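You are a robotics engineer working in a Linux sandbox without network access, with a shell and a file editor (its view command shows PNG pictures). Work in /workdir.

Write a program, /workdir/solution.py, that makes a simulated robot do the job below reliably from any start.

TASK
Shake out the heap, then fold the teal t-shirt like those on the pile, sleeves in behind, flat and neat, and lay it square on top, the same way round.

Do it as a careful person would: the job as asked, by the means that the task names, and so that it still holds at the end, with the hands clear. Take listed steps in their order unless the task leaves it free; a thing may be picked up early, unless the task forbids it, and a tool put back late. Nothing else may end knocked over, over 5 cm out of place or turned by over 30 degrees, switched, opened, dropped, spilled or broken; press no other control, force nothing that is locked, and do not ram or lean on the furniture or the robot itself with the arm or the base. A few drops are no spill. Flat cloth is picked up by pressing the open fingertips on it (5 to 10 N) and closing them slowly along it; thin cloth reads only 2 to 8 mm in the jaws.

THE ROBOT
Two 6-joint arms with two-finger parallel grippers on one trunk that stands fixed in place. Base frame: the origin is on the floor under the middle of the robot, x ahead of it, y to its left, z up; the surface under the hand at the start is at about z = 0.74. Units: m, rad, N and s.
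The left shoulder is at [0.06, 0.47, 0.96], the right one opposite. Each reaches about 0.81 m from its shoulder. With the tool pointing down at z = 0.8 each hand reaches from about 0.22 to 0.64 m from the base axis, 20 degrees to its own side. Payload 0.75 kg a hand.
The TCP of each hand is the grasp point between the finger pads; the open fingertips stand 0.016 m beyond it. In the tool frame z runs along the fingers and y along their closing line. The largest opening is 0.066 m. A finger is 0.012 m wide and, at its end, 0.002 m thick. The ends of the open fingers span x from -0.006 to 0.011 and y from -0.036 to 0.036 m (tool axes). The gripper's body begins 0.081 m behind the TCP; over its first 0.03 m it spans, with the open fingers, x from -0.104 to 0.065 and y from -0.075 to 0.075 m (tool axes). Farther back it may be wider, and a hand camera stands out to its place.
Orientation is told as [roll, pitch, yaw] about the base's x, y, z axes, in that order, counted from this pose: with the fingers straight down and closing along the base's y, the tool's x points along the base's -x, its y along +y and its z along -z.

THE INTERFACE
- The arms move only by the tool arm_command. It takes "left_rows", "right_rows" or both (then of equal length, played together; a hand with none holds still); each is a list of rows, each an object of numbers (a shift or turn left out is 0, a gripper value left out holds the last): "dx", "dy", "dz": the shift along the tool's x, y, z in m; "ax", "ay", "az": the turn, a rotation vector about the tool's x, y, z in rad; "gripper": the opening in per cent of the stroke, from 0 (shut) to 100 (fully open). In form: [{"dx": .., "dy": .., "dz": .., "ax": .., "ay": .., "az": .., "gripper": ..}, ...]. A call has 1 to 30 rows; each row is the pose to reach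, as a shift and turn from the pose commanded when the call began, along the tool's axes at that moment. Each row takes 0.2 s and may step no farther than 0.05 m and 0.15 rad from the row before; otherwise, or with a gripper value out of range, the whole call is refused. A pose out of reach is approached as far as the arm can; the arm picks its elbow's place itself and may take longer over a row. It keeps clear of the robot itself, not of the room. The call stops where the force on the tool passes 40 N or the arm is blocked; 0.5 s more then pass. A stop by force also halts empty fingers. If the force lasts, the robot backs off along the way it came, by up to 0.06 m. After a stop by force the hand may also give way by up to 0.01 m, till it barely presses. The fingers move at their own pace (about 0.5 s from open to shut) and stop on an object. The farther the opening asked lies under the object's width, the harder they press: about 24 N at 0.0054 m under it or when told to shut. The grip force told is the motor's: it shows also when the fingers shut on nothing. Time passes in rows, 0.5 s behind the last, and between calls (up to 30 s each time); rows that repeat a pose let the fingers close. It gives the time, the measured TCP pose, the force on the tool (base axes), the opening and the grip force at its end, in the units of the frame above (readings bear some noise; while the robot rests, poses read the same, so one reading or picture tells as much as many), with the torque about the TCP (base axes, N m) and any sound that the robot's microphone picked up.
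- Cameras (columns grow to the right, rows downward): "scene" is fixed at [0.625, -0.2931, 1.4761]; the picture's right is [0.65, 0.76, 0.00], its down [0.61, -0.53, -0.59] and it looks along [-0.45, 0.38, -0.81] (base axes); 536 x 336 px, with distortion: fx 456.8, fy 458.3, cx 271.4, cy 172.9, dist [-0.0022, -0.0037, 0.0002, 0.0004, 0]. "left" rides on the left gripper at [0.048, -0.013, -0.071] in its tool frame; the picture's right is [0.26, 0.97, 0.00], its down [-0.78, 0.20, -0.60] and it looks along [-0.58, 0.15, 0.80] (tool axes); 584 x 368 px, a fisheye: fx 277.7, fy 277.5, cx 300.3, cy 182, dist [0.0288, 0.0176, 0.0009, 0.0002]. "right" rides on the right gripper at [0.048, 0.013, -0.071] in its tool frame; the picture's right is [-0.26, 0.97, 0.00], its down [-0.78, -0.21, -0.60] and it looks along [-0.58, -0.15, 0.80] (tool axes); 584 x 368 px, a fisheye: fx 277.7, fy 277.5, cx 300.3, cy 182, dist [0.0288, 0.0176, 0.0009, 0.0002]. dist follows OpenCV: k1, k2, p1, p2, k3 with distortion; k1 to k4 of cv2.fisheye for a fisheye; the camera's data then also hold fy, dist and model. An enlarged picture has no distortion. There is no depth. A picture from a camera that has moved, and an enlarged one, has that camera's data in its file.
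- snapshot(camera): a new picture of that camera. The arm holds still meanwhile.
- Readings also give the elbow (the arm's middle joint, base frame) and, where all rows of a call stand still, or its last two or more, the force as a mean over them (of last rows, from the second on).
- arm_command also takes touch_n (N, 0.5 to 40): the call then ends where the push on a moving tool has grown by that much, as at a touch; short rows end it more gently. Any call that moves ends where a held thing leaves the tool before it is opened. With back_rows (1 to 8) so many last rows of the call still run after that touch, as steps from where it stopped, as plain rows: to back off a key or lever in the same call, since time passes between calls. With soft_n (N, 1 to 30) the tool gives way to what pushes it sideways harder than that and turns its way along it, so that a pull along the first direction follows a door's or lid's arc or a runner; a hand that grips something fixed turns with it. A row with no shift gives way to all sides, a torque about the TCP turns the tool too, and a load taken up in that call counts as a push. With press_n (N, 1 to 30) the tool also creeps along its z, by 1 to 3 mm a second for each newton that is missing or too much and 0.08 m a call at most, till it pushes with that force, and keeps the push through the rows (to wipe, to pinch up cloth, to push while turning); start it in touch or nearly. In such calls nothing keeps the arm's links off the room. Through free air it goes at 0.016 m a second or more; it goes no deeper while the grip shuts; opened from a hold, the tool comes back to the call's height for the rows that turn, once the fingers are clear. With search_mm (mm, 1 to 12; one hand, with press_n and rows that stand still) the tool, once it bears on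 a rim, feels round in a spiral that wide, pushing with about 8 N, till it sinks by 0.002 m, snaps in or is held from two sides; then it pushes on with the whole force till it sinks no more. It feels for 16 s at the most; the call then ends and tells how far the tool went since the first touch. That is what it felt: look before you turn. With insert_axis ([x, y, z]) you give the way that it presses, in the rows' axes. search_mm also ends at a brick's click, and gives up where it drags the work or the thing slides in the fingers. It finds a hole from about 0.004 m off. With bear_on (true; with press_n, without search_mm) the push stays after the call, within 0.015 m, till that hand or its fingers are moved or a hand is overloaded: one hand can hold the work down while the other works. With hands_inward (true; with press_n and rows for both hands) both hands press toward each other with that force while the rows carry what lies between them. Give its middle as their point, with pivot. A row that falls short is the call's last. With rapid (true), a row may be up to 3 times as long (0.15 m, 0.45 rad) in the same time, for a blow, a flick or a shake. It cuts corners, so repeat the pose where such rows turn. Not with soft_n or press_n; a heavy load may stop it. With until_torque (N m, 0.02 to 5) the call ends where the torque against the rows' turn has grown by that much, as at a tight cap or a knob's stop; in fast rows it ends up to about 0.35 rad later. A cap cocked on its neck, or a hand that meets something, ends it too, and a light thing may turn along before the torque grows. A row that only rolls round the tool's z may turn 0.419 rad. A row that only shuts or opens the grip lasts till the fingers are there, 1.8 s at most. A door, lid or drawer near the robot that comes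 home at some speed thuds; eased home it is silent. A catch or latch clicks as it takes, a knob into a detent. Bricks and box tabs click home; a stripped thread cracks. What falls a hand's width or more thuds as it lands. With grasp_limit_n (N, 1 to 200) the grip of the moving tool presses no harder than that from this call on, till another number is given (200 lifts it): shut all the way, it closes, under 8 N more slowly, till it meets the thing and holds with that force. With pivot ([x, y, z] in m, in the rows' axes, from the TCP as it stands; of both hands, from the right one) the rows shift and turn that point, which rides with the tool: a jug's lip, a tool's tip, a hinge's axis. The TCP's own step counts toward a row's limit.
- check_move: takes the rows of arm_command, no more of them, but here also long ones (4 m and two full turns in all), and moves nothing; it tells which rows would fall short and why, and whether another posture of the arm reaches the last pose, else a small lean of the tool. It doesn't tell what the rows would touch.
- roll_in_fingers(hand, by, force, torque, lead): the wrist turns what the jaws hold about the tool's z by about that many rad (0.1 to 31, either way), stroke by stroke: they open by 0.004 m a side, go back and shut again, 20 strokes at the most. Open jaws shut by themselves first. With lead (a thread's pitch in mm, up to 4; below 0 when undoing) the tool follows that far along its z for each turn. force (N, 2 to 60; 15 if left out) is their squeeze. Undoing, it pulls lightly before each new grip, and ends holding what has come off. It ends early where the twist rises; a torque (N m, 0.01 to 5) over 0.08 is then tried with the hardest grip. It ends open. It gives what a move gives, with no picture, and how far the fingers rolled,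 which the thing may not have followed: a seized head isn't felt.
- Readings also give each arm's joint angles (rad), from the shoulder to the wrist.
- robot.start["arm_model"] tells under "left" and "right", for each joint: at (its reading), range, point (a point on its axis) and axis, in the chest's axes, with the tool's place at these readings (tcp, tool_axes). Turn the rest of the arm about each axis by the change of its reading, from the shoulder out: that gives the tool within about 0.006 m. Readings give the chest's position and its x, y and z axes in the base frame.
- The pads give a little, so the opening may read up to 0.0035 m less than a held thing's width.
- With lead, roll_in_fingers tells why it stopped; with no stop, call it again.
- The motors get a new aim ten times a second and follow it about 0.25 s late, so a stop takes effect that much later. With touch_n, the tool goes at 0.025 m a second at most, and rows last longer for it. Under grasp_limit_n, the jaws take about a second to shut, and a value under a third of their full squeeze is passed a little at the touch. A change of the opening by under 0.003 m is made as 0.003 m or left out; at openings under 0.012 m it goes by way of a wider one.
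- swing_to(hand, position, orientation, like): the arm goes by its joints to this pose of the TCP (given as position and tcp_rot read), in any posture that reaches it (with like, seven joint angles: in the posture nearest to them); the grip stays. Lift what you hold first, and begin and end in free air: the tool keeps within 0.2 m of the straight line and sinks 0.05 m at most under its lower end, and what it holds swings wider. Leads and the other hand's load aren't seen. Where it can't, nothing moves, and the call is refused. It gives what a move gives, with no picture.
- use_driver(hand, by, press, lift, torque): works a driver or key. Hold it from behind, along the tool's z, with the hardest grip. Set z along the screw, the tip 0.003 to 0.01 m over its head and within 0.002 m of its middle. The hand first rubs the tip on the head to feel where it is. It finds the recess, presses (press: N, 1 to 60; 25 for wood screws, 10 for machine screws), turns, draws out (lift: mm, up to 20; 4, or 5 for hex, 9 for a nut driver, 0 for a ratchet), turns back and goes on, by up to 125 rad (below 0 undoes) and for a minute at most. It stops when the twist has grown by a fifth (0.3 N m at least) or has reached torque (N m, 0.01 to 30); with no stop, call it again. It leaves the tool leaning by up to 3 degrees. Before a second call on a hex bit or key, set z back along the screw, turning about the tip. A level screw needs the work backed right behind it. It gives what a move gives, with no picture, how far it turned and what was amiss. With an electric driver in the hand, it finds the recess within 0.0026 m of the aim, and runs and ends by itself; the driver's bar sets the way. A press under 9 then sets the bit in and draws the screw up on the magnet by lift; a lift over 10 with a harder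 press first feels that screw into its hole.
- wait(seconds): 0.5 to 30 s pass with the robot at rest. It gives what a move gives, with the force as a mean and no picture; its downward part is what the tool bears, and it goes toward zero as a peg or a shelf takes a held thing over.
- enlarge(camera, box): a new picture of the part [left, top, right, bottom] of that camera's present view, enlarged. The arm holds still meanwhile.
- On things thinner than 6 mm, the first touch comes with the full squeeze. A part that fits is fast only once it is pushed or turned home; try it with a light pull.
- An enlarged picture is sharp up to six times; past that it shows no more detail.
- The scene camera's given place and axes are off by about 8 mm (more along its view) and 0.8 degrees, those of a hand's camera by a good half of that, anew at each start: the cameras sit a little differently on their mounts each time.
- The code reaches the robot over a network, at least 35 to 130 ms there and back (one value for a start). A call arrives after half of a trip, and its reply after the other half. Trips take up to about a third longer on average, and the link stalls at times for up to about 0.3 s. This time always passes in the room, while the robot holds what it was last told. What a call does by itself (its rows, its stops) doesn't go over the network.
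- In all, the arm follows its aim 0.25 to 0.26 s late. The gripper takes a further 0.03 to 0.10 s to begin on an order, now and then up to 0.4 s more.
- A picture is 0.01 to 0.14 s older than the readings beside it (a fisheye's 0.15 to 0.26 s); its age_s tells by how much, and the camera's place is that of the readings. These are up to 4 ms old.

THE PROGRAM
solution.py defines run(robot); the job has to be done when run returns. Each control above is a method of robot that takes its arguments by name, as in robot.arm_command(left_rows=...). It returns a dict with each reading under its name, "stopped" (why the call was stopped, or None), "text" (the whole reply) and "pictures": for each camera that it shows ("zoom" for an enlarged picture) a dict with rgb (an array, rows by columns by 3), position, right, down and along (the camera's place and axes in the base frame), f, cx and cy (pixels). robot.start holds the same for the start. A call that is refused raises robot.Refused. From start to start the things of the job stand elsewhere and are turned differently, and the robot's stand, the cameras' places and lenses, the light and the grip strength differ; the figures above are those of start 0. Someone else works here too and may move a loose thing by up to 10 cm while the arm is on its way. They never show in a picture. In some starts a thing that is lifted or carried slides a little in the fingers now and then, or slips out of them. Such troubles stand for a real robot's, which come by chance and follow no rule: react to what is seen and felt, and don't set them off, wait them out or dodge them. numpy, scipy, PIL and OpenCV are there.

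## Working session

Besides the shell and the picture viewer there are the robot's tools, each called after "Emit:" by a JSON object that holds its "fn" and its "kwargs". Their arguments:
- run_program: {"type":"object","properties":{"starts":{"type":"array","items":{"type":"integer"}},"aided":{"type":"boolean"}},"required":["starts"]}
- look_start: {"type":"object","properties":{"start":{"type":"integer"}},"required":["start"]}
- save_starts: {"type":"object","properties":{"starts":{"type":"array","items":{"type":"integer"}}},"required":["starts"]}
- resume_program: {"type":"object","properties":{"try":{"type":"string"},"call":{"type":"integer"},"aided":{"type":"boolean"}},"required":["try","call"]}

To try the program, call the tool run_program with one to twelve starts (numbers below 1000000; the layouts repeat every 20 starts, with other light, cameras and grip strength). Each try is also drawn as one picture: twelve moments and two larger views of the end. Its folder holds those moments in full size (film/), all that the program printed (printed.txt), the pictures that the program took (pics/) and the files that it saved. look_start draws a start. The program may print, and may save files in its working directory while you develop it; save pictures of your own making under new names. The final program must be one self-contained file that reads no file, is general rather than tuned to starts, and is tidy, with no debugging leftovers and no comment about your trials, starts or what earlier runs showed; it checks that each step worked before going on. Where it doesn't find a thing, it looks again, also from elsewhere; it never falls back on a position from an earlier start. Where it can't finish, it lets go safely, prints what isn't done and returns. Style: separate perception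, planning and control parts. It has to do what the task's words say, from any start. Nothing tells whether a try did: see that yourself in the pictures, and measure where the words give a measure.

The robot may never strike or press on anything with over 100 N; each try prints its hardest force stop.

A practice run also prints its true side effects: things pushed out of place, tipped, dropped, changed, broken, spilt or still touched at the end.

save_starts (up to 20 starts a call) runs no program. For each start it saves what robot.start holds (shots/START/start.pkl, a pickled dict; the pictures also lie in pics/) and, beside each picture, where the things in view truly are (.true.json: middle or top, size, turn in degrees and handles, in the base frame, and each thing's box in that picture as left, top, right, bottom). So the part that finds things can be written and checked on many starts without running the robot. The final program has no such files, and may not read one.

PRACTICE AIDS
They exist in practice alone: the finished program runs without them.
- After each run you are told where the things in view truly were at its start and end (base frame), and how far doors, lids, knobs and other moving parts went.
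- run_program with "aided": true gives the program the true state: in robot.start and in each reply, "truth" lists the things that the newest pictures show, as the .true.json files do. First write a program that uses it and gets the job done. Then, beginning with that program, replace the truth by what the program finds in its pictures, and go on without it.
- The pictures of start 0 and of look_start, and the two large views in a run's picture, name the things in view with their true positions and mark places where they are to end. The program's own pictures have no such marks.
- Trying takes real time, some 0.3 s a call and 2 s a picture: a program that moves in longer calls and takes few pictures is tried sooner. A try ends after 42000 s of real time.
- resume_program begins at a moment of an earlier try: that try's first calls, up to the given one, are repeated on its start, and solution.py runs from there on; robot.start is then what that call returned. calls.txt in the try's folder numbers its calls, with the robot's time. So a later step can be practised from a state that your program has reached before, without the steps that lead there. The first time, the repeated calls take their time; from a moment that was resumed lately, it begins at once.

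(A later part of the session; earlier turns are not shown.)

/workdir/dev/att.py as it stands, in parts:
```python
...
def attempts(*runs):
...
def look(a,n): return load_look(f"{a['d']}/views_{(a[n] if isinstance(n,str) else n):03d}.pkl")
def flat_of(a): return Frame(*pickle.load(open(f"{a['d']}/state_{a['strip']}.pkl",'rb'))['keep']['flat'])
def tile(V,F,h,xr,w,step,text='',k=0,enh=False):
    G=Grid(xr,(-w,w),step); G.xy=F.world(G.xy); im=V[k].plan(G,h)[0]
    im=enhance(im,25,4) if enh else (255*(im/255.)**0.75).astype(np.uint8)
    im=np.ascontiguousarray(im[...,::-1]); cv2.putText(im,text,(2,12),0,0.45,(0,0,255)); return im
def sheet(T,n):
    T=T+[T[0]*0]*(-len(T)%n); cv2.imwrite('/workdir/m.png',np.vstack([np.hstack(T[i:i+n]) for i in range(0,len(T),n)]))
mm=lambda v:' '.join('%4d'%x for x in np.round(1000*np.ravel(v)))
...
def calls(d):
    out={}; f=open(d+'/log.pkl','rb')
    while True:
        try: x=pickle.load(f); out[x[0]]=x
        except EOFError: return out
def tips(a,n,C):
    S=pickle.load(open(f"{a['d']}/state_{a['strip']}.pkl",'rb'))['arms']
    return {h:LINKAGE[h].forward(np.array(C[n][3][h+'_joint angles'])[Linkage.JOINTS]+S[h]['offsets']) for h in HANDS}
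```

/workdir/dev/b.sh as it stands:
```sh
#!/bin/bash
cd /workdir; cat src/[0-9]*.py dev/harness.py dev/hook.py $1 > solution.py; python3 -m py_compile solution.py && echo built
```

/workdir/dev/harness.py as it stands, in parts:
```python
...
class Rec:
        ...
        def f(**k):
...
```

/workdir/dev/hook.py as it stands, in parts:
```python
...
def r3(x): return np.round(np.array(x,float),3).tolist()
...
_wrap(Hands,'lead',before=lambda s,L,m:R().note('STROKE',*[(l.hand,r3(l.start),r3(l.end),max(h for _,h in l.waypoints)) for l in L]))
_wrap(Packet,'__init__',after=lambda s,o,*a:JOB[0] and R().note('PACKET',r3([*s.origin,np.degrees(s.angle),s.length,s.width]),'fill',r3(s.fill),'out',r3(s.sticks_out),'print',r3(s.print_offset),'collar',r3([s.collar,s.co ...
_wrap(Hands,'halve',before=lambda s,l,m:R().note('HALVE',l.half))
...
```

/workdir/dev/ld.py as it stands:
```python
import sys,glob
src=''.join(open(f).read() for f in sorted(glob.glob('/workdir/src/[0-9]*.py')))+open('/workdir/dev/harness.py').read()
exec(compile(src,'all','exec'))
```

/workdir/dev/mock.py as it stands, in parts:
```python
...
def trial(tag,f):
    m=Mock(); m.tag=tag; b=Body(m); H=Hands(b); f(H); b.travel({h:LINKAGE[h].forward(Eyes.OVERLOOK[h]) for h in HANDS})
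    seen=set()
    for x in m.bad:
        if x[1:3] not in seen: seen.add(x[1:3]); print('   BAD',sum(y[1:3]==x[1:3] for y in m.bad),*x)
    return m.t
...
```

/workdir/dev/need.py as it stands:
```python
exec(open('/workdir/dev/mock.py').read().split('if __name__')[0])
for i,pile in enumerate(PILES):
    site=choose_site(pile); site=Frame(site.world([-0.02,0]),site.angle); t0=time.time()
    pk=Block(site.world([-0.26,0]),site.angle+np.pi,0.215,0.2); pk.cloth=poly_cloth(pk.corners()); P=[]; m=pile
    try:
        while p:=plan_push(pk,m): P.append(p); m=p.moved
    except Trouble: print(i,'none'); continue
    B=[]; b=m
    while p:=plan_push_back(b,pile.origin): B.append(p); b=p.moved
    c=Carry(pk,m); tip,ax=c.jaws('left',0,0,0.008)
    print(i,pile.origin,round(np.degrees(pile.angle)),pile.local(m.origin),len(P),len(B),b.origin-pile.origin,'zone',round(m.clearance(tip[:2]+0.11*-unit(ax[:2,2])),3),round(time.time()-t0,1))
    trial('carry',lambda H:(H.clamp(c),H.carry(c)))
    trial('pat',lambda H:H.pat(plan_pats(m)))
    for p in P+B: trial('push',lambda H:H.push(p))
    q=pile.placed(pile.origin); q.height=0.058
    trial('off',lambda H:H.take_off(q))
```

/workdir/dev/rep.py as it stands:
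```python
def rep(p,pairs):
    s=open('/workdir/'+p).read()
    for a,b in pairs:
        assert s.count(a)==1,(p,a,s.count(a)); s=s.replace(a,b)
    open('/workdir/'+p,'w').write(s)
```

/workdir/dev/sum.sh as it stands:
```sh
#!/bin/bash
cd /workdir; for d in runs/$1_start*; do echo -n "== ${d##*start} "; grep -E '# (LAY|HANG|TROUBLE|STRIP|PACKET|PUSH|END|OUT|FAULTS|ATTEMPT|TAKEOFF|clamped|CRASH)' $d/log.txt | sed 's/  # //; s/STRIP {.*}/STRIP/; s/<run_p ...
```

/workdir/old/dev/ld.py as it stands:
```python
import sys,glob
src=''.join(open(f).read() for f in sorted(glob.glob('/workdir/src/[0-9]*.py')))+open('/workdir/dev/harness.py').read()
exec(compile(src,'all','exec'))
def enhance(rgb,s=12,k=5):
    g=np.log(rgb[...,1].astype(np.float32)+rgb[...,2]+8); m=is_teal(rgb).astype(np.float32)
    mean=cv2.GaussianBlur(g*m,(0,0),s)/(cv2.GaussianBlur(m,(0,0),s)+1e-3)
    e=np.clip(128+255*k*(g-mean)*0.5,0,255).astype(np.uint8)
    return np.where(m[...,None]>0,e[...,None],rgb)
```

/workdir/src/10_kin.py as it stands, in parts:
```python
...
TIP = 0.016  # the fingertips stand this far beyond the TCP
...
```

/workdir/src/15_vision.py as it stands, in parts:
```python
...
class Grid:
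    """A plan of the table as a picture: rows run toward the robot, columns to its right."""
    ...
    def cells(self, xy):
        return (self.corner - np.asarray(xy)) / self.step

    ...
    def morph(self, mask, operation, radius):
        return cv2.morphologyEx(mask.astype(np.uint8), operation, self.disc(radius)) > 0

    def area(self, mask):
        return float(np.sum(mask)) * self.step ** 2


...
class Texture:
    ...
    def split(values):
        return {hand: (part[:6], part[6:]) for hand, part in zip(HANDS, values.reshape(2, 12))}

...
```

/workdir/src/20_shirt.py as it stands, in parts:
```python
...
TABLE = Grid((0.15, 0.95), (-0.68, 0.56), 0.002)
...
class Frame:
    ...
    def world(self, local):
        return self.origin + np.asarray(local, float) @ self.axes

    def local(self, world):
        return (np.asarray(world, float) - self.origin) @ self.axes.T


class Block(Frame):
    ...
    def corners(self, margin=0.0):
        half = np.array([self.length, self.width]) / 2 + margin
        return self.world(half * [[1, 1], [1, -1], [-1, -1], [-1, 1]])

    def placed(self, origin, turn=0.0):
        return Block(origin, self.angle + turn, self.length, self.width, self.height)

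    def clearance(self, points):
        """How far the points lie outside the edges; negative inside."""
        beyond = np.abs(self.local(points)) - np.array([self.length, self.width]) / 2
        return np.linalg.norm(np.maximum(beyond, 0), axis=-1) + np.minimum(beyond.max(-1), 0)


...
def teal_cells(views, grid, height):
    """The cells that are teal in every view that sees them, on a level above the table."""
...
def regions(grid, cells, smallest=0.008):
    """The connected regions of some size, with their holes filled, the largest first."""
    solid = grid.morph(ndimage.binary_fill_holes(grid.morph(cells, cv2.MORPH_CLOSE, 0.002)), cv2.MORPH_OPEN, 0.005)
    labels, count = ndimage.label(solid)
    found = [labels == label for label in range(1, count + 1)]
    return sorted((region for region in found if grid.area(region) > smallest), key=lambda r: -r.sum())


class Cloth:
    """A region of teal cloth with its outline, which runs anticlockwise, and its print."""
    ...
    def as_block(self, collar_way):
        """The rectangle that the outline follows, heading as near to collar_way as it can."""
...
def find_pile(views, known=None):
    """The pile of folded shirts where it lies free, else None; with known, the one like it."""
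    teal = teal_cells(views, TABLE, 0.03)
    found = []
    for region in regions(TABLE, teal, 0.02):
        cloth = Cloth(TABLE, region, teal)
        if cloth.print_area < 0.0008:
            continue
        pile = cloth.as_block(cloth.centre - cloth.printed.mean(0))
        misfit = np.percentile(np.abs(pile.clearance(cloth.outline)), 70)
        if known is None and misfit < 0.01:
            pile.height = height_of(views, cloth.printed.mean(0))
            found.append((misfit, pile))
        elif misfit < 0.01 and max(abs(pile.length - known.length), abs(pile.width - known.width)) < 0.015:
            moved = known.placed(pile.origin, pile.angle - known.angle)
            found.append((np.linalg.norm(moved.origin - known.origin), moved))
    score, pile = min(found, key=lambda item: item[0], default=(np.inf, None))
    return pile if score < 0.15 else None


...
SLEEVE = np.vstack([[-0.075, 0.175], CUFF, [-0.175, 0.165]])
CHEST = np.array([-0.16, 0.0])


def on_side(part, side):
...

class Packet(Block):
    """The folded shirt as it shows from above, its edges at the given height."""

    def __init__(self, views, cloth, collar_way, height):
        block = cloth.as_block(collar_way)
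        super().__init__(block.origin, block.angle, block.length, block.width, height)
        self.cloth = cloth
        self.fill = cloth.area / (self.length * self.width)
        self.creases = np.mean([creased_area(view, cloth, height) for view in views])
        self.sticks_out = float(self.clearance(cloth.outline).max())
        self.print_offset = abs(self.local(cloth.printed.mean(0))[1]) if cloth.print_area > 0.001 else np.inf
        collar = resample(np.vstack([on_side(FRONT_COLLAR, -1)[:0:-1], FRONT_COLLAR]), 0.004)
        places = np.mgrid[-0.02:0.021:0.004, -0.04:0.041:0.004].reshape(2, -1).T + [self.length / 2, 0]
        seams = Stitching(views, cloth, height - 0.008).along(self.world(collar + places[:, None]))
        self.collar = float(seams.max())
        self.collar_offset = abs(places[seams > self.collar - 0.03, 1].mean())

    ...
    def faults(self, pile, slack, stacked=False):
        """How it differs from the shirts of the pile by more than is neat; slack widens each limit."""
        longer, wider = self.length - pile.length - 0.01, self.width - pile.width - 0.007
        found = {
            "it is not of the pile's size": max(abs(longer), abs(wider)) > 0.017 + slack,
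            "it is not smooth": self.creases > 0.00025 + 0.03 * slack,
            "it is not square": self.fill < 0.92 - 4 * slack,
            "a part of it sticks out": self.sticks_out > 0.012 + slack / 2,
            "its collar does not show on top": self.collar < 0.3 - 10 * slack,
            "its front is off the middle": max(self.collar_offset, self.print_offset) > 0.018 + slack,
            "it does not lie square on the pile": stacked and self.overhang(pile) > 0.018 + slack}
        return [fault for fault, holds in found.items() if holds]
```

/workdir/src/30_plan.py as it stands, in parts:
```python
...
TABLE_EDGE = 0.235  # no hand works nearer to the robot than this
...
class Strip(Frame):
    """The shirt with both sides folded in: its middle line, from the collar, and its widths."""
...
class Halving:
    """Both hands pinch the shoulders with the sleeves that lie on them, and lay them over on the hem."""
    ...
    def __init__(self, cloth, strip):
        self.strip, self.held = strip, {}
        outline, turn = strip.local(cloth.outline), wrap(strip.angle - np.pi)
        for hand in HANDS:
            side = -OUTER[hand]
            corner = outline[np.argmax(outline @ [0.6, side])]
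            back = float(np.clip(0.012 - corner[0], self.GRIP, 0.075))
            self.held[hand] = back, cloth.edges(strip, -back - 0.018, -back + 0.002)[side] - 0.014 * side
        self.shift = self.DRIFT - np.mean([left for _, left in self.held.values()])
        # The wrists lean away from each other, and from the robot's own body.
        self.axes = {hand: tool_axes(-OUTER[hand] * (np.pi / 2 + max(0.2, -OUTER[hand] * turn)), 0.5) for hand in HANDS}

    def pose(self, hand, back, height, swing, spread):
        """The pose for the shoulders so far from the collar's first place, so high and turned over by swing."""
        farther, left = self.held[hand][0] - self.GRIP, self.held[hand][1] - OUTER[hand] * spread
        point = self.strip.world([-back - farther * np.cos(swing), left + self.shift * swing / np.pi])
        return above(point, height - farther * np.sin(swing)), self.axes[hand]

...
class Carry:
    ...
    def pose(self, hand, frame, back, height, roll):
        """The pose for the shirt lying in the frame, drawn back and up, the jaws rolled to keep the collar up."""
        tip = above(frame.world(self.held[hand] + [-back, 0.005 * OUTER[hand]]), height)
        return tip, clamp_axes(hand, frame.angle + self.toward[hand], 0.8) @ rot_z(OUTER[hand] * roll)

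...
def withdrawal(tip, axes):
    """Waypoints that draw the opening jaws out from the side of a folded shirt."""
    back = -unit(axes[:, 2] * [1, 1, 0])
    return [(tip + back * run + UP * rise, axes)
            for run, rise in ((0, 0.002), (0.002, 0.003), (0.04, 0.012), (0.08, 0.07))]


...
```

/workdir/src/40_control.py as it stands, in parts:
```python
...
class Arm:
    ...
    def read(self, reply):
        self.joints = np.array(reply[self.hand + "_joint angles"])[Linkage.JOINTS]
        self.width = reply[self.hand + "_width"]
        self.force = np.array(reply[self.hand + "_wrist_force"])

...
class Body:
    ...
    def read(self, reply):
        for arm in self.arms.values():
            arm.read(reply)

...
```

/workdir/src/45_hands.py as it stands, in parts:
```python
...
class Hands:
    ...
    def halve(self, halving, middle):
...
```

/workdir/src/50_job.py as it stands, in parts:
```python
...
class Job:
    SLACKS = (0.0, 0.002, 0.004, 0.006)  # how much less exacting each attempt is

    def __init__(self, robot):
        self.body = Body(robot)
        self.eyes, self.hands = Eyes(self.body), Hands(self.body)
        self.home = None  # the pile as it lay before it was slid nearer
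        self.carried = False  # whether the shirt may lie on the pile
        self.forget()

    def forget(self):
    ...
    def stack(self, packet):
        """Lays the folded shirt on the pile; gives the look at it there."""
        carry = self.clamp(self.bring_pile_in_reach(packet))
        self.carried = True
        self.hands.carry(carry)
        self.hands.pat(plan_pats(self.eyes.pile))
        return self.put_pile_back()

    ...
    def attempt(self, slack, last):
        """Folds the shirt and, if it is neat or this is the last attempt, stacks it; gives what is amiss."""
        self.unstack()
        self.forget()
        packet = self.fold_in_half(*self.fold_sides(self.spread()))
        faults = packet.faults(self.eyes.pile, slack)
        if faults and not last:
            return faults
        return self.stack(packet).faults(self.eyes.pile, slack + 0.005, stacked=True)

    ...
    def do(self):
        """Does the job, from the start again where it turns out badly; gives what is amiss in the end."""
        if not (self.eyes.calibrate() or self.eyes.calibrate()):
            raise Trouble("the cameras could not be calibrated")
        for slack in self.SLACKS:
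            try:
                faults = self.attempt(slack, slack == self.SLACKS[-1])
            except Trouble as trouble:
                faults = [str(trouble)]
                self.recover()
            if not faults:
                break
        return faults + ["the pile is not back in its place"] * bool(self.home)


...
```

View /workdir/m.png

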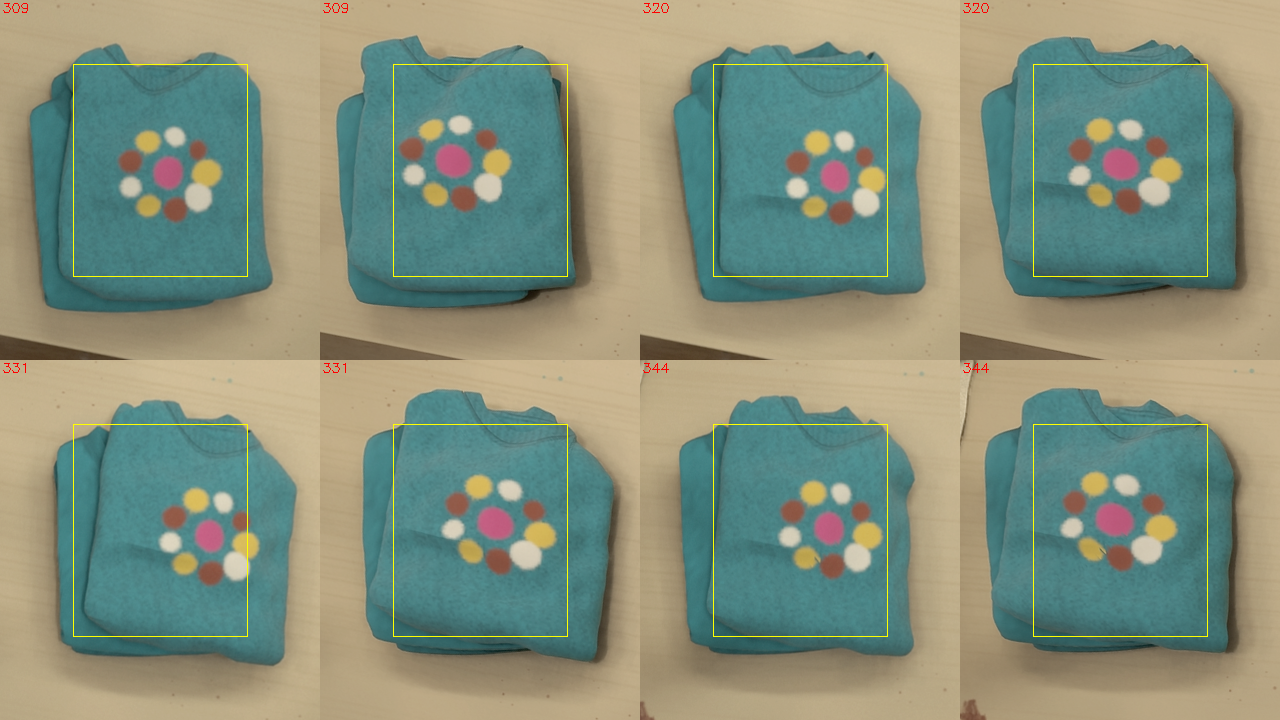

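```bash
cd /workdir && awk '$1>=246 && $1<=293 && $1 ~ /^[0-9]+$/ {f=1} $1==294{exit} f' runs/056_start81/log.txt | grep -v -E "snapshot|enlarge" | cut -c1-200 | tail -52
```

```text
  # LOOK 249 area 0.0408 pile [0.47, 0.198, 8.879, 0.212, 0.174, 0.034] truth [None, None, None] [] rss 218
  # PACKET [0.571, -0.055, 17.322, 0.24, 0.178] fill 0.955 out 0.005 print 0.004 collar [0.473, 0.005] crease 0.1 wmax 0.188 overhang 0.285
  # PUSH left [0.196, 0.031, -0.98] [0.611, 0.22] [0.556, 0.212] [-0.035, -0.005]
250 arm_command t=348.9 real=1 rapid=True | l n=7 [0.608, 0.2299, 0.9065] F=[-3.2, 1.7, 0.3] w=0.0655 
251 arm_command t=350.6 real=1  | l n=5 [0.613, 0.2289, 0.7767] F=[-0.7, 0.0, 1.3] w=0.0655 
252 arm_command t=351.4 real=1  | l n=1 [0.6132, 0.23, 0.7638] F=[0.4, 0.2, 1.6] w=0.0655 
253 arm_command t=352.4 real=1  | l n=2 [0.5862, 0.2254, 0.7597] F=[5.2, -2.2, -0.7] w=0.0655 
254 arm_command t=353.5 real=2  | l n=2 [0.5581, 0.2199, 0.7607] F=[5.4, -3.0, -1.4] w=0.0655 
255 arm_command t=354.9 real=1  | l n=4 [0.5958, 0.2216, 0.8979] F=[0.0, -0.1, -1.7] w=0.0655 
256 arm_command t=357.3 real=1 rapid=True | l n=9 [0.2702, 0.2123, 1.4116] F=[-0.7, 0.7, -1.7] w=0.0655 | r n=9 [0.2555, -0.2201, 1.3818] F=[0.5, 0.4, 2.1] w=0.0658 
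  # LOOK 260 area 0.0407 pile [0.432, 0.183, 11.218, 0.212, 0.174, 0.034] truth [None, None, None] [] rss 218
  # PACKET [0.57, -0.055, 17.275, 0.24, 0.178] fill 0.954 out 0.005 print 0.004 collar [0.489, 0.004] crease 0.2 wmax 0.188 overhang 0.275
  # CLAMP [-1.346, 1.004, 0.178] [[0.058, 0.05], [0.058, -0.049]] True
261 arm_command t=360.3 real=1 rapid=True | l n=8 [0.599, 0.0523, 0.8531] F=[-5.4, 3.1, -0.6] w=0.0542 | r n=8 [0.6315, -0.1429, 0.8426] F=[-1.2, -0.1, 1.3] w=0.0549 
262 arm_command t=361.4 real=2  | l n=3 [0.6022, 0.0519, 0.7738] F=[-4.8, 2.8, 1.6] w=0.0542 | r n=3 [0.6327, -0.1422, 0.7678] F=[-9.3, -5.3, 8.5] w=0.0546 
263 arm_command t=362.2 real=1  | l n=1 [0.6041, 0.05, 0.7737] F=[-8.7, 7.0, 8.0] w=0.0546 
264 arm_command t=363.4 real=8  | l n=3 [0.6254, 0.03, 0.7754] F=[-3.6, 4.6, 7.3] w=0.0542 | r n=3 [0.6484, -0.124, 0.7679] F=[-1.0, -1.6, 2.8] w=0.0546 
265 arm_command t=365.3 real=21  | l n=6 [0.6269, 0.0322, 0.7625] F=[2.5, 0.3, 3.9] w=0.0056 | r n=6 [0.6433, -0.1104, 0.7504] F=[2.0, 0.0, 3.3] w=0.0035 
  # clamped False [0.0056, 0.0035]
266 arm_command t=367.5 real=16  | l n=8 [0.5665, 0.088, 0.8226] F=[3.0, -1.9, -1.5] w=0.0353 | r n=8 [0.603, -0.1776, 0.8149] F=[3.0, 0.9, -1.5] w=0.0353 
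267 arm_command t=370.1 real=1 rapid=True | l n=10 [0.268, 0.2081, 1.4094] F=[0.7, 0.0, 0.3] w=0.0661 | r n=10 [0.2569, -0.2236, 1.3835] F=[-1.2, -0.6, -2.2] w=0.0661 
  # LOOK 271 area 0.0399 pile [0.432, 0.183, 11.218, 0.212, 0.174, 0.034] truth [None, None, None] [] rss 218
  # PACKET [0.575, -0.057, 12.86, 0.241, 0.175] fill 0.951 out 0.007 print 0.001 collar [0.38, 0.0] crease 0.2 wmax 0.187 overhang 0.27
  # CLAMP [-1.346, 1.004, 0.166] [[0.045, 0.046], [0.045, -0.047]] True
272 arm_command t=373.0 real=1 rapid=True | l n=8 [0.598, 0.0392, 0.8539] F=[-4.9, 3.4, -0.5] w=0.0549 | r n=8 [0.6201, -0.154, 0.8415] F=[1.4, 0.3, 1.3] w=0.0549 
273 arm_command t=374.2 real=1  | l n=3 [0.6017, 0.0404, 0.7758] F=[0.6, -1.8, 0.7] w=0.0549 | r n=3 [0.6221, -0.1539, 0.7684] F=[-11.0, -7.7, 11.0] w=0.0549 
274 arm_command t=375.0 real=1  | l n=1 [0.6051, 0.0389, 0.7755] F=[-2.2, 2.7, 8.0] w=0.0549 
275 arm_command t=376.2 real=6  | l n=3 [0.6242, 0.0175, 0.777] F=[0.0, -0.2, 3.6] w=0.0549 | r n=3 [0.6329, -0.1197, 0.7673] F=[-5.4, -2.3, 2.2] w=0.0549 
276 arm_command t=378.0 real=19  | l n=6 [0.6221, 0.0191, 0.7585] F=[0.8, 0.3, 4.1] w=0.0059 | r n=6 [0.6332, -0.1182, 0.7526] F=[-5.9, -2.8, 2.1] w=0.0035 
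  # clamped False [0.0059, 0.0035]
277 arm_command t=380.2 real=14  | l n=8 [0.5668, 0.0763, 0.8231] F=[2.9, -1.8, -2.5] w=0.035 | r n=8 [0.6, -0.1904, 0.8172] F=[3.8, 1.5, -2.2] w=0.0353 
278 arm_command t=382.8 real=1 rapid=True | l n=10 [0.2763, 0.2061, 1.4114] F=[-1.8, 0.0, -3.0] w=0.0661 | r n=10 [0.2552, -0.2177, 1.3793] F=[-0.1, -0.9, -3.1] w=0.0661 
  # LOOK 282 area 0.0395 pile [0.432, 0.183, 11.218, 0.212, 0.174, 0.034] truth [None, None, None] [] rss 218
  # PACKET [0.577, -0.06, 10.238, 0.24, 0.173] fill 0.955 out 0.008 print 0.001 collar [0.512, 0.004] crease 0.1 wmax 0.187 overhang 0.273
  # CLAMP [-1.346, 1.004, 0.155] [[0.035, 0.045], [0.035, -0.048]] True
283 arm_command t=385.9 real=1 rapid=True | l n=8 [0.6004, 0.0297, 0.8512] F=[0.9, -0.7, 0.0] w=0.0549 | r n=8 [0.6055, -0.1607, 0.839] F=[-1.3, 0.5, 1.1] w=0.0553 
284 arm_command t=387.1 real=2  | l n=3 [0.6018, 0.0331, 0.7757] F=[-1.5, 3.1, 9.8] w=0.0549 | r n=3 [0.6099, -0.1589, 0.7689] F=[-10.4, -6.7, 10.4] w=0.0549 
285 arm_command t=388.3 real=8  | l n=3 [0.613, 0.0078, 0.7769] F=[4.5, -3.1, 0.2] w=0.0549 | r n=3 [0.6205, -0.1272, 0.773] F=[-4.7, -2.2, 1.5] w=0.0553 
286 arm_command t=390.1 real=20  | l n=6 [0.6143, 0.012, 0.7629] F=[4.1, -1.4, 0.8] w=0.0056 | r n=6 [0.6215, -0.1254, 0.7576] F=[-4.3, -1.4, 1.0] w=0.0046 
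  # clamped True [0.0056, 0.0046]
287 arm_command t=392.5 real=31  | l n=9 [0.5166, -0.0037, 0.9774] F=[4.1, -4.0, -0.6] w=0.0056 | r n=9 [0.5293, -0.146, 0.965] F=[3.7, 2.5, -0.8] w=0.0038 
288 arm_command t=395.7 real=43  | l n=13 [0.3299, 0.2233, 0.976] F=[2.4, -2.0, -0.9] w=0.0056 | r n=13 [0.3514, 0.09, 0.9643] F=[-1.2, -4.3, 0.3] w=0.0038 
289 arm_command t=398.9 real=44  | l n=13 [0.4665, 0.2549, 0.8229] F=[-2.6, -0.2, 1.7] w=0.0056 | r n=13 [0.4798, 0.1134, 0.8081] F=[-4.5, -3.7, 1.9] w=0.0038 
290 arm_command t=401.1 real=17  | l n=8 [0.4304, 0.3262, 0.8927] F=[2.3, -0.5, -1.7] w=0.0347 | r n=8 [0.4468, 0.0407, 0.8747] F=[2.8, 4.0, -1.5] w=0.0347 
291 arm_command t=403.3 real=1 rapid=True | l n=7 [0.4556, 0.2422, 0.858] F=[-2.9, 1.9, 0.7] w=0.0266 | r n=7 [0.2917, -0.4637, 1.1358] F=[2.8, 0.8, 2.2] w=0.0347 
292 arm_command t=404.8 real=14  | l n=2 [0.4554, 0.2431, 0.8048] F=[-0.8, 1.2, 6.5] w=0.0255 
293 arm_command t=406.4 real=19  | l n=5 [0.4677, 0.1916, 0.8059] F=[-1.3, 0.3, 5.3] w=0.0255 
```

```bash
cd /workdir && cat > dev/q.py <<'E'
exec(open('/workdir/dev/att.py').read())
a=[a for a in attempts('056') if a['name']=='81/0'][0]; T=[]
N=[int(f[-7:-4]) for f in sorted(glob.glob(a['d']+'/views_???.pkl'))]
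for n in [249,260,271,282]+[n for n in N if n>365][:2]:
    V,c,p,t,x=look(a,n)
    for k in (0,1):
        im=tile(x['wide'],p,0.034,(-0.19,0.25),0.16,0.001,str(n),k); G=Grid((-0.19,0.25),(-0.16,0.16),0.001)
        cv2.polylines(im,[np.round(G.cells(p.local(p.corners()))[:,::-1]).astype(np.int32)],True,(0,255,255),1); T.append(im)
    teal = teal_cells(x['wide'], TABLE, 0.03)
    for region in regions(TABLE, teal, 0.02):
        cloth = Cloth(TABLE, region, teal)
        if cloth.print_area < 0.0008: continue
        pile = cloth.as_block(cloth.centre - cloth.printed.mean(0)); print(n,mm([*pile.origin,np.degrees(pile.angle)/1000,pile.length,pile.width,np.percentile(np.abs(pile.clearance(cloth.outline)), 70)]),mm(cloth.centre - cloth.printed.mean(0)))
sheet(T,4)
E
python3 dev/q.py; for s in runs/056_start*; do echo -n "$s "; grep "# LOOK" $s/log.txt | sed 's/.*pile \[\([^]]*\)\].*/\1/' | uniq -c | awk '$1>1{n+=$1-1} END{print n+0}'; done
```

```text
249  566  -54   17  227  169    4    4    5
249  470  198    9  212  175    3   42    6
260  565  -54   17  228  170    4    4    5
260  432  183   11  213  175    3   43    8
271  413  203   10  234  182    6   55    4
271  571  -57   13  227  166    5    2    2
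282  406  212   11  232  182    5   54    6
282  573  -58   10  227  161    5    1    0
367  453  282    7  215  176    3   41   -1
387  391 -310  106  327  146   18  -19  105
387  453  282    7  216  176    3   42    0
runs/056_start72 3
runs/056_start73 2
runs/056_start74 2
runs/056_start75 1
runs/056_start76 1
runs/056_start77 1
runs/056_start78 4
runs/056_start79 1
runs/056_start80 2
runs/056_start81 6
runs/056_start82 1
runs/056_start83 1
```

View /workdir/m.png

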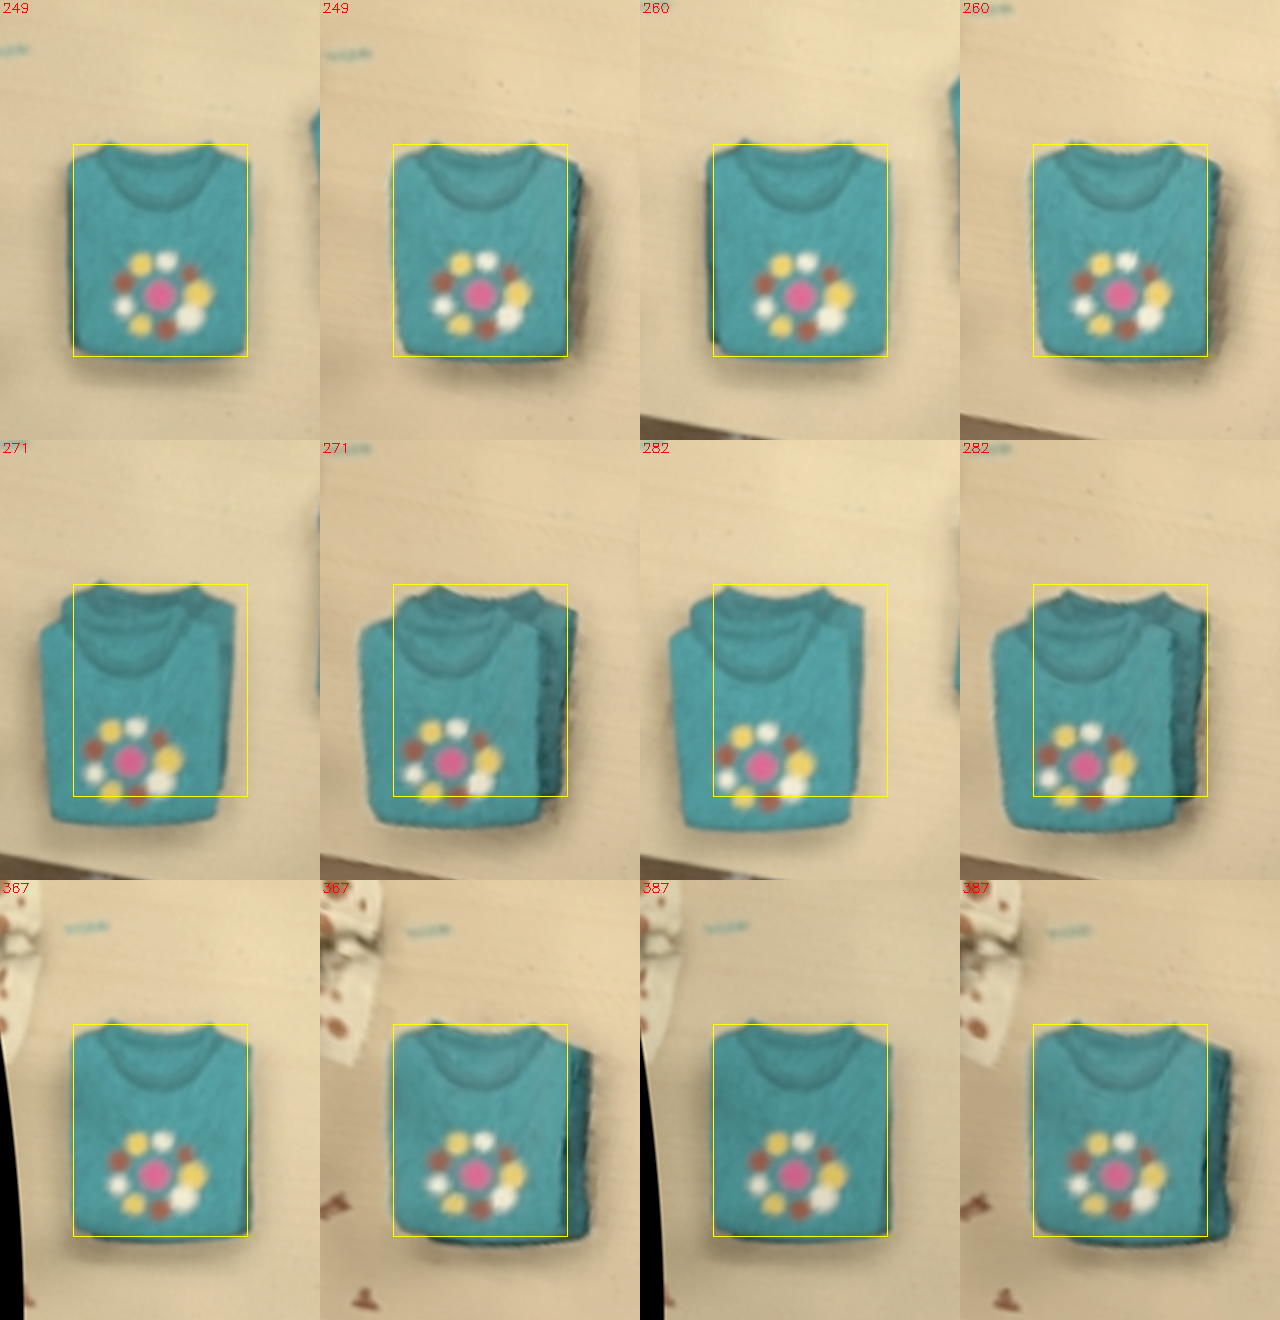

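```bash
cd /workdir && cat > dev/q.py <<'E'
exec(open('/workdir/dev/att.py').read())
def low(pose,pile,cross):
    X,Y=np.meshgrid(np.linspace(-0.104,0.065,18),np.linspace(-0.075,0.075,16)); P=np.stack([X.ravel(),Y.ravel()],1)
    if cross: P=P[(np.abs(P[:,0])<0.03)|(np.abs(P[:,1])<0.03)]
    P=np.vstack([np.c_[P,np.full(len(P),-z-TIP)] for z in (0.081,0.111)]); W=pose[0]+P@pose[1].T; m=pile.clearance(W[:,:2])<0.006
    return (W[m,2].min()-0.74) if m.any() else 0.199
for a in attempts('053','056'):
    if 'final' not in a: continue
    C=calls(a['d']); L=open(a['d']+'/log.txt').read().split('\n'); 
    for i,l in enumerate(L):
        if '# CLAMP' in l and a['strip']<int(L[i+1].split()[0])<a['final']:
            n=int(L[i+1].split()[0]); p=look(a,n-1)[2]; j=next(k for k in range(i,i+20) if 'clamped' in L[k]); m=int(L[j-1].split()[0])
            P=[tips(a,k,C)['left'] for k in (m-2,m)]; P.append(withdrawal(*P[1])[2])
            print(a['name'],n,L[j][4:17],'box',mm([low(q,p,0) for q in P]),'cross',mm([low(q,p,1) for q in P]),P[0][0].round(3),P[1][1][:,2].round(2),P[1][1][:,0].round(2))
E
python3 dev/q.py
```

```text
60/0 267 clamped True  box   58   74   61 cross   58   74   61 [0.563 0.026 0.756] [ 0.3  -0.47 -0.83] [-0.85 -0.53 -0.01]
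61/0 329 clamped True  box   59   80   67 cross   59   80   67 [0.534 0.069 0.755] [ 0.32 -0.43 -0.85] [-0.81 -0.59 -0.01]
64/0 310 clamped True  box   56   38   49 cross   57   39   51 [0.588 0.057 0.755] [ 0.24 -0.53 -0.81] [-0.94 -0.34 -0.05]
65/0 229 clamped True  box   57   53   65 cross   57   53   65 [0.536 0.054 0.755] [ 0.27 -0.46 -0.84] [-0.86 -0.5  -0.  ]
67/0 327 clamped True  box  199  199   75 cross  199  199   75 [ 0.553 -0.001  0.754] [ 0.31 -0.5  -0.81] [-0.87 -0.5  -0.03]
68/0 271 clamped True  box   57  199   61 cross   57  199   61 [0.555 0.03  0.756] [ 0.24 -0.49 -0.84] [-0.91 -0.42 -0.02]
69/0 250 clamped True  box   82  199   64 cross   82  199   64 [0.548 0.041 0.754] [ 0.29 -0.45 -0.84] [-0.85 -0.53 -0.01]
70/0 276 clamped True  box  199  199   62 cross  199  199  199 [0.577 0.029 0.756] [ 0.2  -0.6  -0.77] [-0.98 -0.1  -0.17]
71/0 255 clamped True  box   57  199   56 cross   57  199   56 [0.566 0.034 0.755] [ 0.25 -0.51 -0.82] [-0.92 -0.39 -0.03]
72/1 557 clamped True  box   58   55   67 cross   58   55   67 [0.56  0.058 0.756] [ 0.26 -0.46 -0.85] [-0.87 -0.49 -0.  ]
72/2 886 clamped True  box   59   51   63 cross   59   51   63 [0.54  0.045 0.757] [ 0.2  -0.5  -0.84] [-0.93 -0.36 -0.01]
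73/0 264 clamped True  box   59  199   62 cross   59  199   62 [0.563 0.039 0.756] [ 0.21 -0.5  -0.84] [-0.93 -0.36 -0.02]
74/0 255 clamped True  box   83  199   93 cross  199  199  199 [0.535 0.003 0.756] [ 0.29 -0.45 -0.84] [-0.84 -0.54 -0.  ]
74/1 526 clamped True  box   84  199   67 cross   84  199   67 [0.567 0.04  0.756] [ 0.33 -0.42 -0.85] [-0.79 -0.61 -0.01]
75/0 257 clamped False box   57   47   59 cross   57   47   59 [0.576 0.052 0.755] [ 0.33 -0.42 -0.84] [-0.78 -0.62  0.  ]
75/0 268 clamped False box   56   50   62 cross   56   50   62 [0.568 0.045 0.754] [ 0.32 -0.42 -0.85] [-0.8 -0.6 -0. ]
75/0 279 clamped True  box   57   39   50 cross   57   39   50 [0.573 0.033 0.755] [ 0.32 -0.5  -0.8 ] [-0.87 -0.5  -0.04]
76/0 235 clamped True  box   56  199   63 cross   82  199   88 [0.558 0.055 0.755] [ 0.23 -0.49 -0.84] [-0.91 -0.42 -0.01]
77/2 834 clamped True  box   57   55   67 cross   57   55   67 [0.551 0.081 0.755] [ 0.21 -0.49 -0.85] [-0.92 -0.39 -0.  ]
78/1 642 clamped True  box  199  199   74 cross  199  199   77 [0.564 0.037 0.755] [ 0.19 -0.55 -0.81] [-0.97 -0.23 -0.07]
78/3 1281 clamped True  box   57  199   65 cross   83  199   91 [0.564 0.071 0.755] [ 0.13 -0.52 -0.85] [-0.97 -0.22 -0.01]
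79/0 280 clamped True  box   62   52   63 cross   62   52   64 [0.55  0.037 0.76 ] [ 0.26 -0.47 -0.85] [-0.88 -0.48 -0.  ]
80/0 239 clamped False box   57   60   45 cross   57   60   47 [0.588 0.034 0.756] [ 0.34 -0.51 -0.79] [-0.87 -0.49 -0.05]
80/0 250 clamped True  box   83  199   48 cross   83  199   48 [0.575 0.025 0.756] [ 0.33 -0.52 -0.79] [-0.88 -0.47 -0.05]
80/1 569 clamped True  box   58   79   64 cross   58   79   65 [0.562 0.047 0.756] [ 0.19 -0.5  -0.85] [-0.94 -0.33 -0.01]
81/0 261 clamped False box   56   23   29 cross   57   23   33 [0.609 0.041 0.755] [ 0.47 -0.53 -0.7 ] [-0.81 -0.57 -0.1 ]
81/0 272 clamped False box   49   25   12 cross   51   25   18 [0.609 0.028 0.757] [ 0.5  -0.58 -0.64] [-0.82 -0.54 -0.15]
81/0 283 clamped True  box   50   39   25 cross   52   39   30 [0.606 0.023 0.757] [ 0.44 -0.57 -0.69] [-0.86 -0.49 -0.14]
81/1 599 clamped True  box   62   52   64 cross   62   53   65 [0.541 0.037 0.762] [ 0.3  -0.45 -0.84] [-0.83 -0.56  0.  ]
81/3 1086 clamped True  box   63   53   65 cross   64   53   65 [0.548 0.049 0.762] [ 0.31 -0.44 -0.84] [-0.82 -0.57 -0.01]
82/0 277 clamped True  box   57   83   69 cross   57   83   69 [0.558 0.049 0.755] [ 0.24 -0.48 -0.85] [-0.9  -0.43 -0.01]
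83/1 455 clamped True  box   60  199   67 cross   60  199   67 [0.549 0.043 0.756] [ 0.23 -0.48 -0.84] [-0.91 -0.42 -0.01]
```

```bash
cd /workdir && python3 - <<'E'
exec(open('/workdir/dev/rep.py').read())
rep('src/30_plan.py',[
('''        self.shift = self.DRIFT - np.mean([left for _, left in self.held.values()])
''','''        # On their way up the hands draw the strip within easy reach and bring the shoulders to its middle.
        self.shift = np.array([max(0.0, strip.origin[0] - TABLE_EDGE - 0.015),
                               self.DRIFT - np.mean([left for _, left in self.held.values()])])
'''),
('''        point = self.strip.world([-back - farther * np.cos(swing), left + self.shift * swing / np.pi])
''','''        shift = self.shift * [min(swing, 1), swing / np.pi]
        point = self.strip.world(shift + [-back - farther * np.cos(swing), left])
''')])
rep('src/20_shirt.py',[
('abs(pile.width - known.width)) < 0.015','abs(pile.width - known.width)) < 0.035'),
('''CHEST = np.array([-0.16, 0.0])
''','''CHEST = np.array([-0.16, 0.0])
PRINT_AREA = 0.0049
'''),
('''class Packet(Block):''','''def showing_print(view, cloth, height):
    """The share of the print that the view shows; a pleat hides some of it."""
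    printed = ~teal_cells([view], cloth.grid, height) & (cloth.depth > 0.012)
    return cloth.grid.area(cloth.grid.morph(printed, cv2.MORPH_OPEN, 0.002)) / PRINT_AREA


class Packet(Block):'''),
('''        self.sticks_out = float''','''        self.print_share = min(showing_print(view, cloth, height) for view in views)
        self.sticks_out = float'''),
('''        longer, wider = self.length - pile.length - 0.01, self.width - pile.width - 0.007
''','''        longer, wider = self.length - pile.length - 0.008, self.width - pile.width - 0.006
'''),
('''max(abs(longer), abs(wider)) > 0.017 + slack,''','''max(abs(longer), abs(wider)) > 0.017 + slack / 2,'''),
('''self.creases > 0.00025 + 0.03 * slack,''','''self.creases > 0.00025 + 0.03 * slack or (stacked and self.print_share < 0.82),'''),
])
rep('src/50_job.py',[
('''    SLACKS = (0.0, 0.002, 0.004, 0.006)  # how much less exacting each attempt is
''','''    ATTEMPTS = 8
    SLACK = 0.005  # how much of the tolerance the first attempt keeps in hand for the way onto the pile
'''),
('''faults(self.eyes.pile, slack + 0.005, stacked=True)''','''faults(self.eyes.pile, self.SLACK, stacked=True)'''),
('''        for slack in self.SLACKS:
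            try:
                faults = self.attempt(slack, slack == self.SLACKS[-1])
''','''        for count in range(self.ATTEMPTS):
            try:
                faults = self.attempt(self.SLACK * min(count / 4, 1), count == self.ATTEMPTS - 1)
''')])
rep('dev/hook.py',[("'crease',round(1e4*s.creases,1)","'crease',round(1e4*s.creases,1),'share',r3(s.print_share)")])
E
cat > dev/q.py <<'E'
exec(open('/workdir/dev/mock.py').read().split('if __name__')[0]); exec(open('/workdir/dev/att.py').read().split('\n',1)[1])
for a in attempts('056'):
    V,c,p,t,x=look(a,'strip'); st=Strip(c,flat_of(a)); H=Halving(c,st); trial('halve',lambda h:h.halve(H,c.centre))
    V,c,p,t,x=look(a,'packet'); f=Packet(V,c,-st.axes[0],0.02).faults(p,0); g='-'
    if 'final' in a: V,c,p,t,x=look(a,'final'); k=Packet(V,c,p.axes[0],x['height']); g=round(k.print_share,2),k.faults(p.placed(k.origin,k.angle-p.angle),0.005,True)
    print(a['name'],mm(list(H.held.values())),mm(H.shift),[x[6:18] for x in f],g)
E
python3 dev/q.py; python3 dev/need.py | grep -c BAD; awk 'length>120{print FILENAME": "FNR": "$0}' src/*.py
```

```text
72/0   67  -72   42   66    0    9 ['not of the p', 'not smooth', 'not square', 'ont is off t'] -
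72/1   53  -72   42   63    9   10 [] (0.8, ['it is not smooth', 'a part of it sticks out'])
72/2   56  -77   42   70    0    9 [] (0.89, [])
73/0   58  -81   42   76    9    8 [] (0.85, [])
74/0   54  -71   42   65   11    9 [] (0.96, ['its front is off the middle'])
74/1   57  -79   42   73   36    9 [] (0.94, [])
75/0   54  -80   42   71   41   10 [] (0.87, [])
76/0   52  -76   42   69    4    9 [] (1.02, [])
77/0   42  -77   42   71    0    9 ['llar does no'] -
77/1   49  -78   42   69    0   10 ['not smooth', ' of it stick'] -
77/2   47  -80   42   73    0    9 [] (0.98, [])
78/0   64  -78   42   67   18   12 ['not of the p', 'ont is off t'] -
78/1   75  -81   42   68    8   12 ['not of the p'] (0.98, ['its front is off the middle'])
78/2   55  -75   42   65    0   11 [' of it stick'] -
78/3   75  -85   42   77   19   10 ['not of the p'] (1.05, [])
79/0   53  -81   42   72    8   10 [] (0.7, ['it is not smooth'])
80/0   42  -73   42   71   33    7 [] (0.86, ['a part of it sticks out', 'its collar does not show on top'])
80/1   54  -78   42   71   16   10 [] (1.0, [])
81/0   42  -76   42   73   44    7 ['not of the p'] (1.0, ['its collar does not show on top', 'its front is off the middle'])
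81/1   56  -76   42   66    5   11 [] (0.99, ['it is not smooth', 'its front is off the middle'])
81/2   49  -76   42   65    7   11 ['not of the p', 'not smooth', ' of it stick', 'ont is off t'] -
81/3   54  -68   42   70    8    5 ['not of the p'] (1.01, [])
82/0   42  -77   42   72    0    8 [] (1.02, [])
83/0   62  -79   42   72   17   10 ['not smooth', ' of it stick', 'ont is off t'] -
83/1   53  -84   42   76   27   10 [] (0.98, [])
0
```

```bash
cd /workdir && python3 - <<'E'
exec(open('/workdir/dev/rep.py').read())
rep('src/20_shirt.py',[
('''        self.sticks_out = float''','''        self.widest = float(np.ptp(self.local(cloth.outline)[:, 1]))
        self.sticks_out = float'''),
('''            "a part of it sticks out": self.sticks_out > 0.012 + slack / 2,
''','''            "a part of it sticks out": self.sticks_out > 0.012 + slack / 2 or self.widest > pile.width + 0.029 + slack,
''')])
E
printf 'def vary(n):\n    LIMIT[0]=100*60; Job.ATTEMPTS=2\n' > dev/v57.py && dev/b.sh dev/v57.py && mkdir -p old/v057 && cp src/*.py old/v057/
```

```text
built
```

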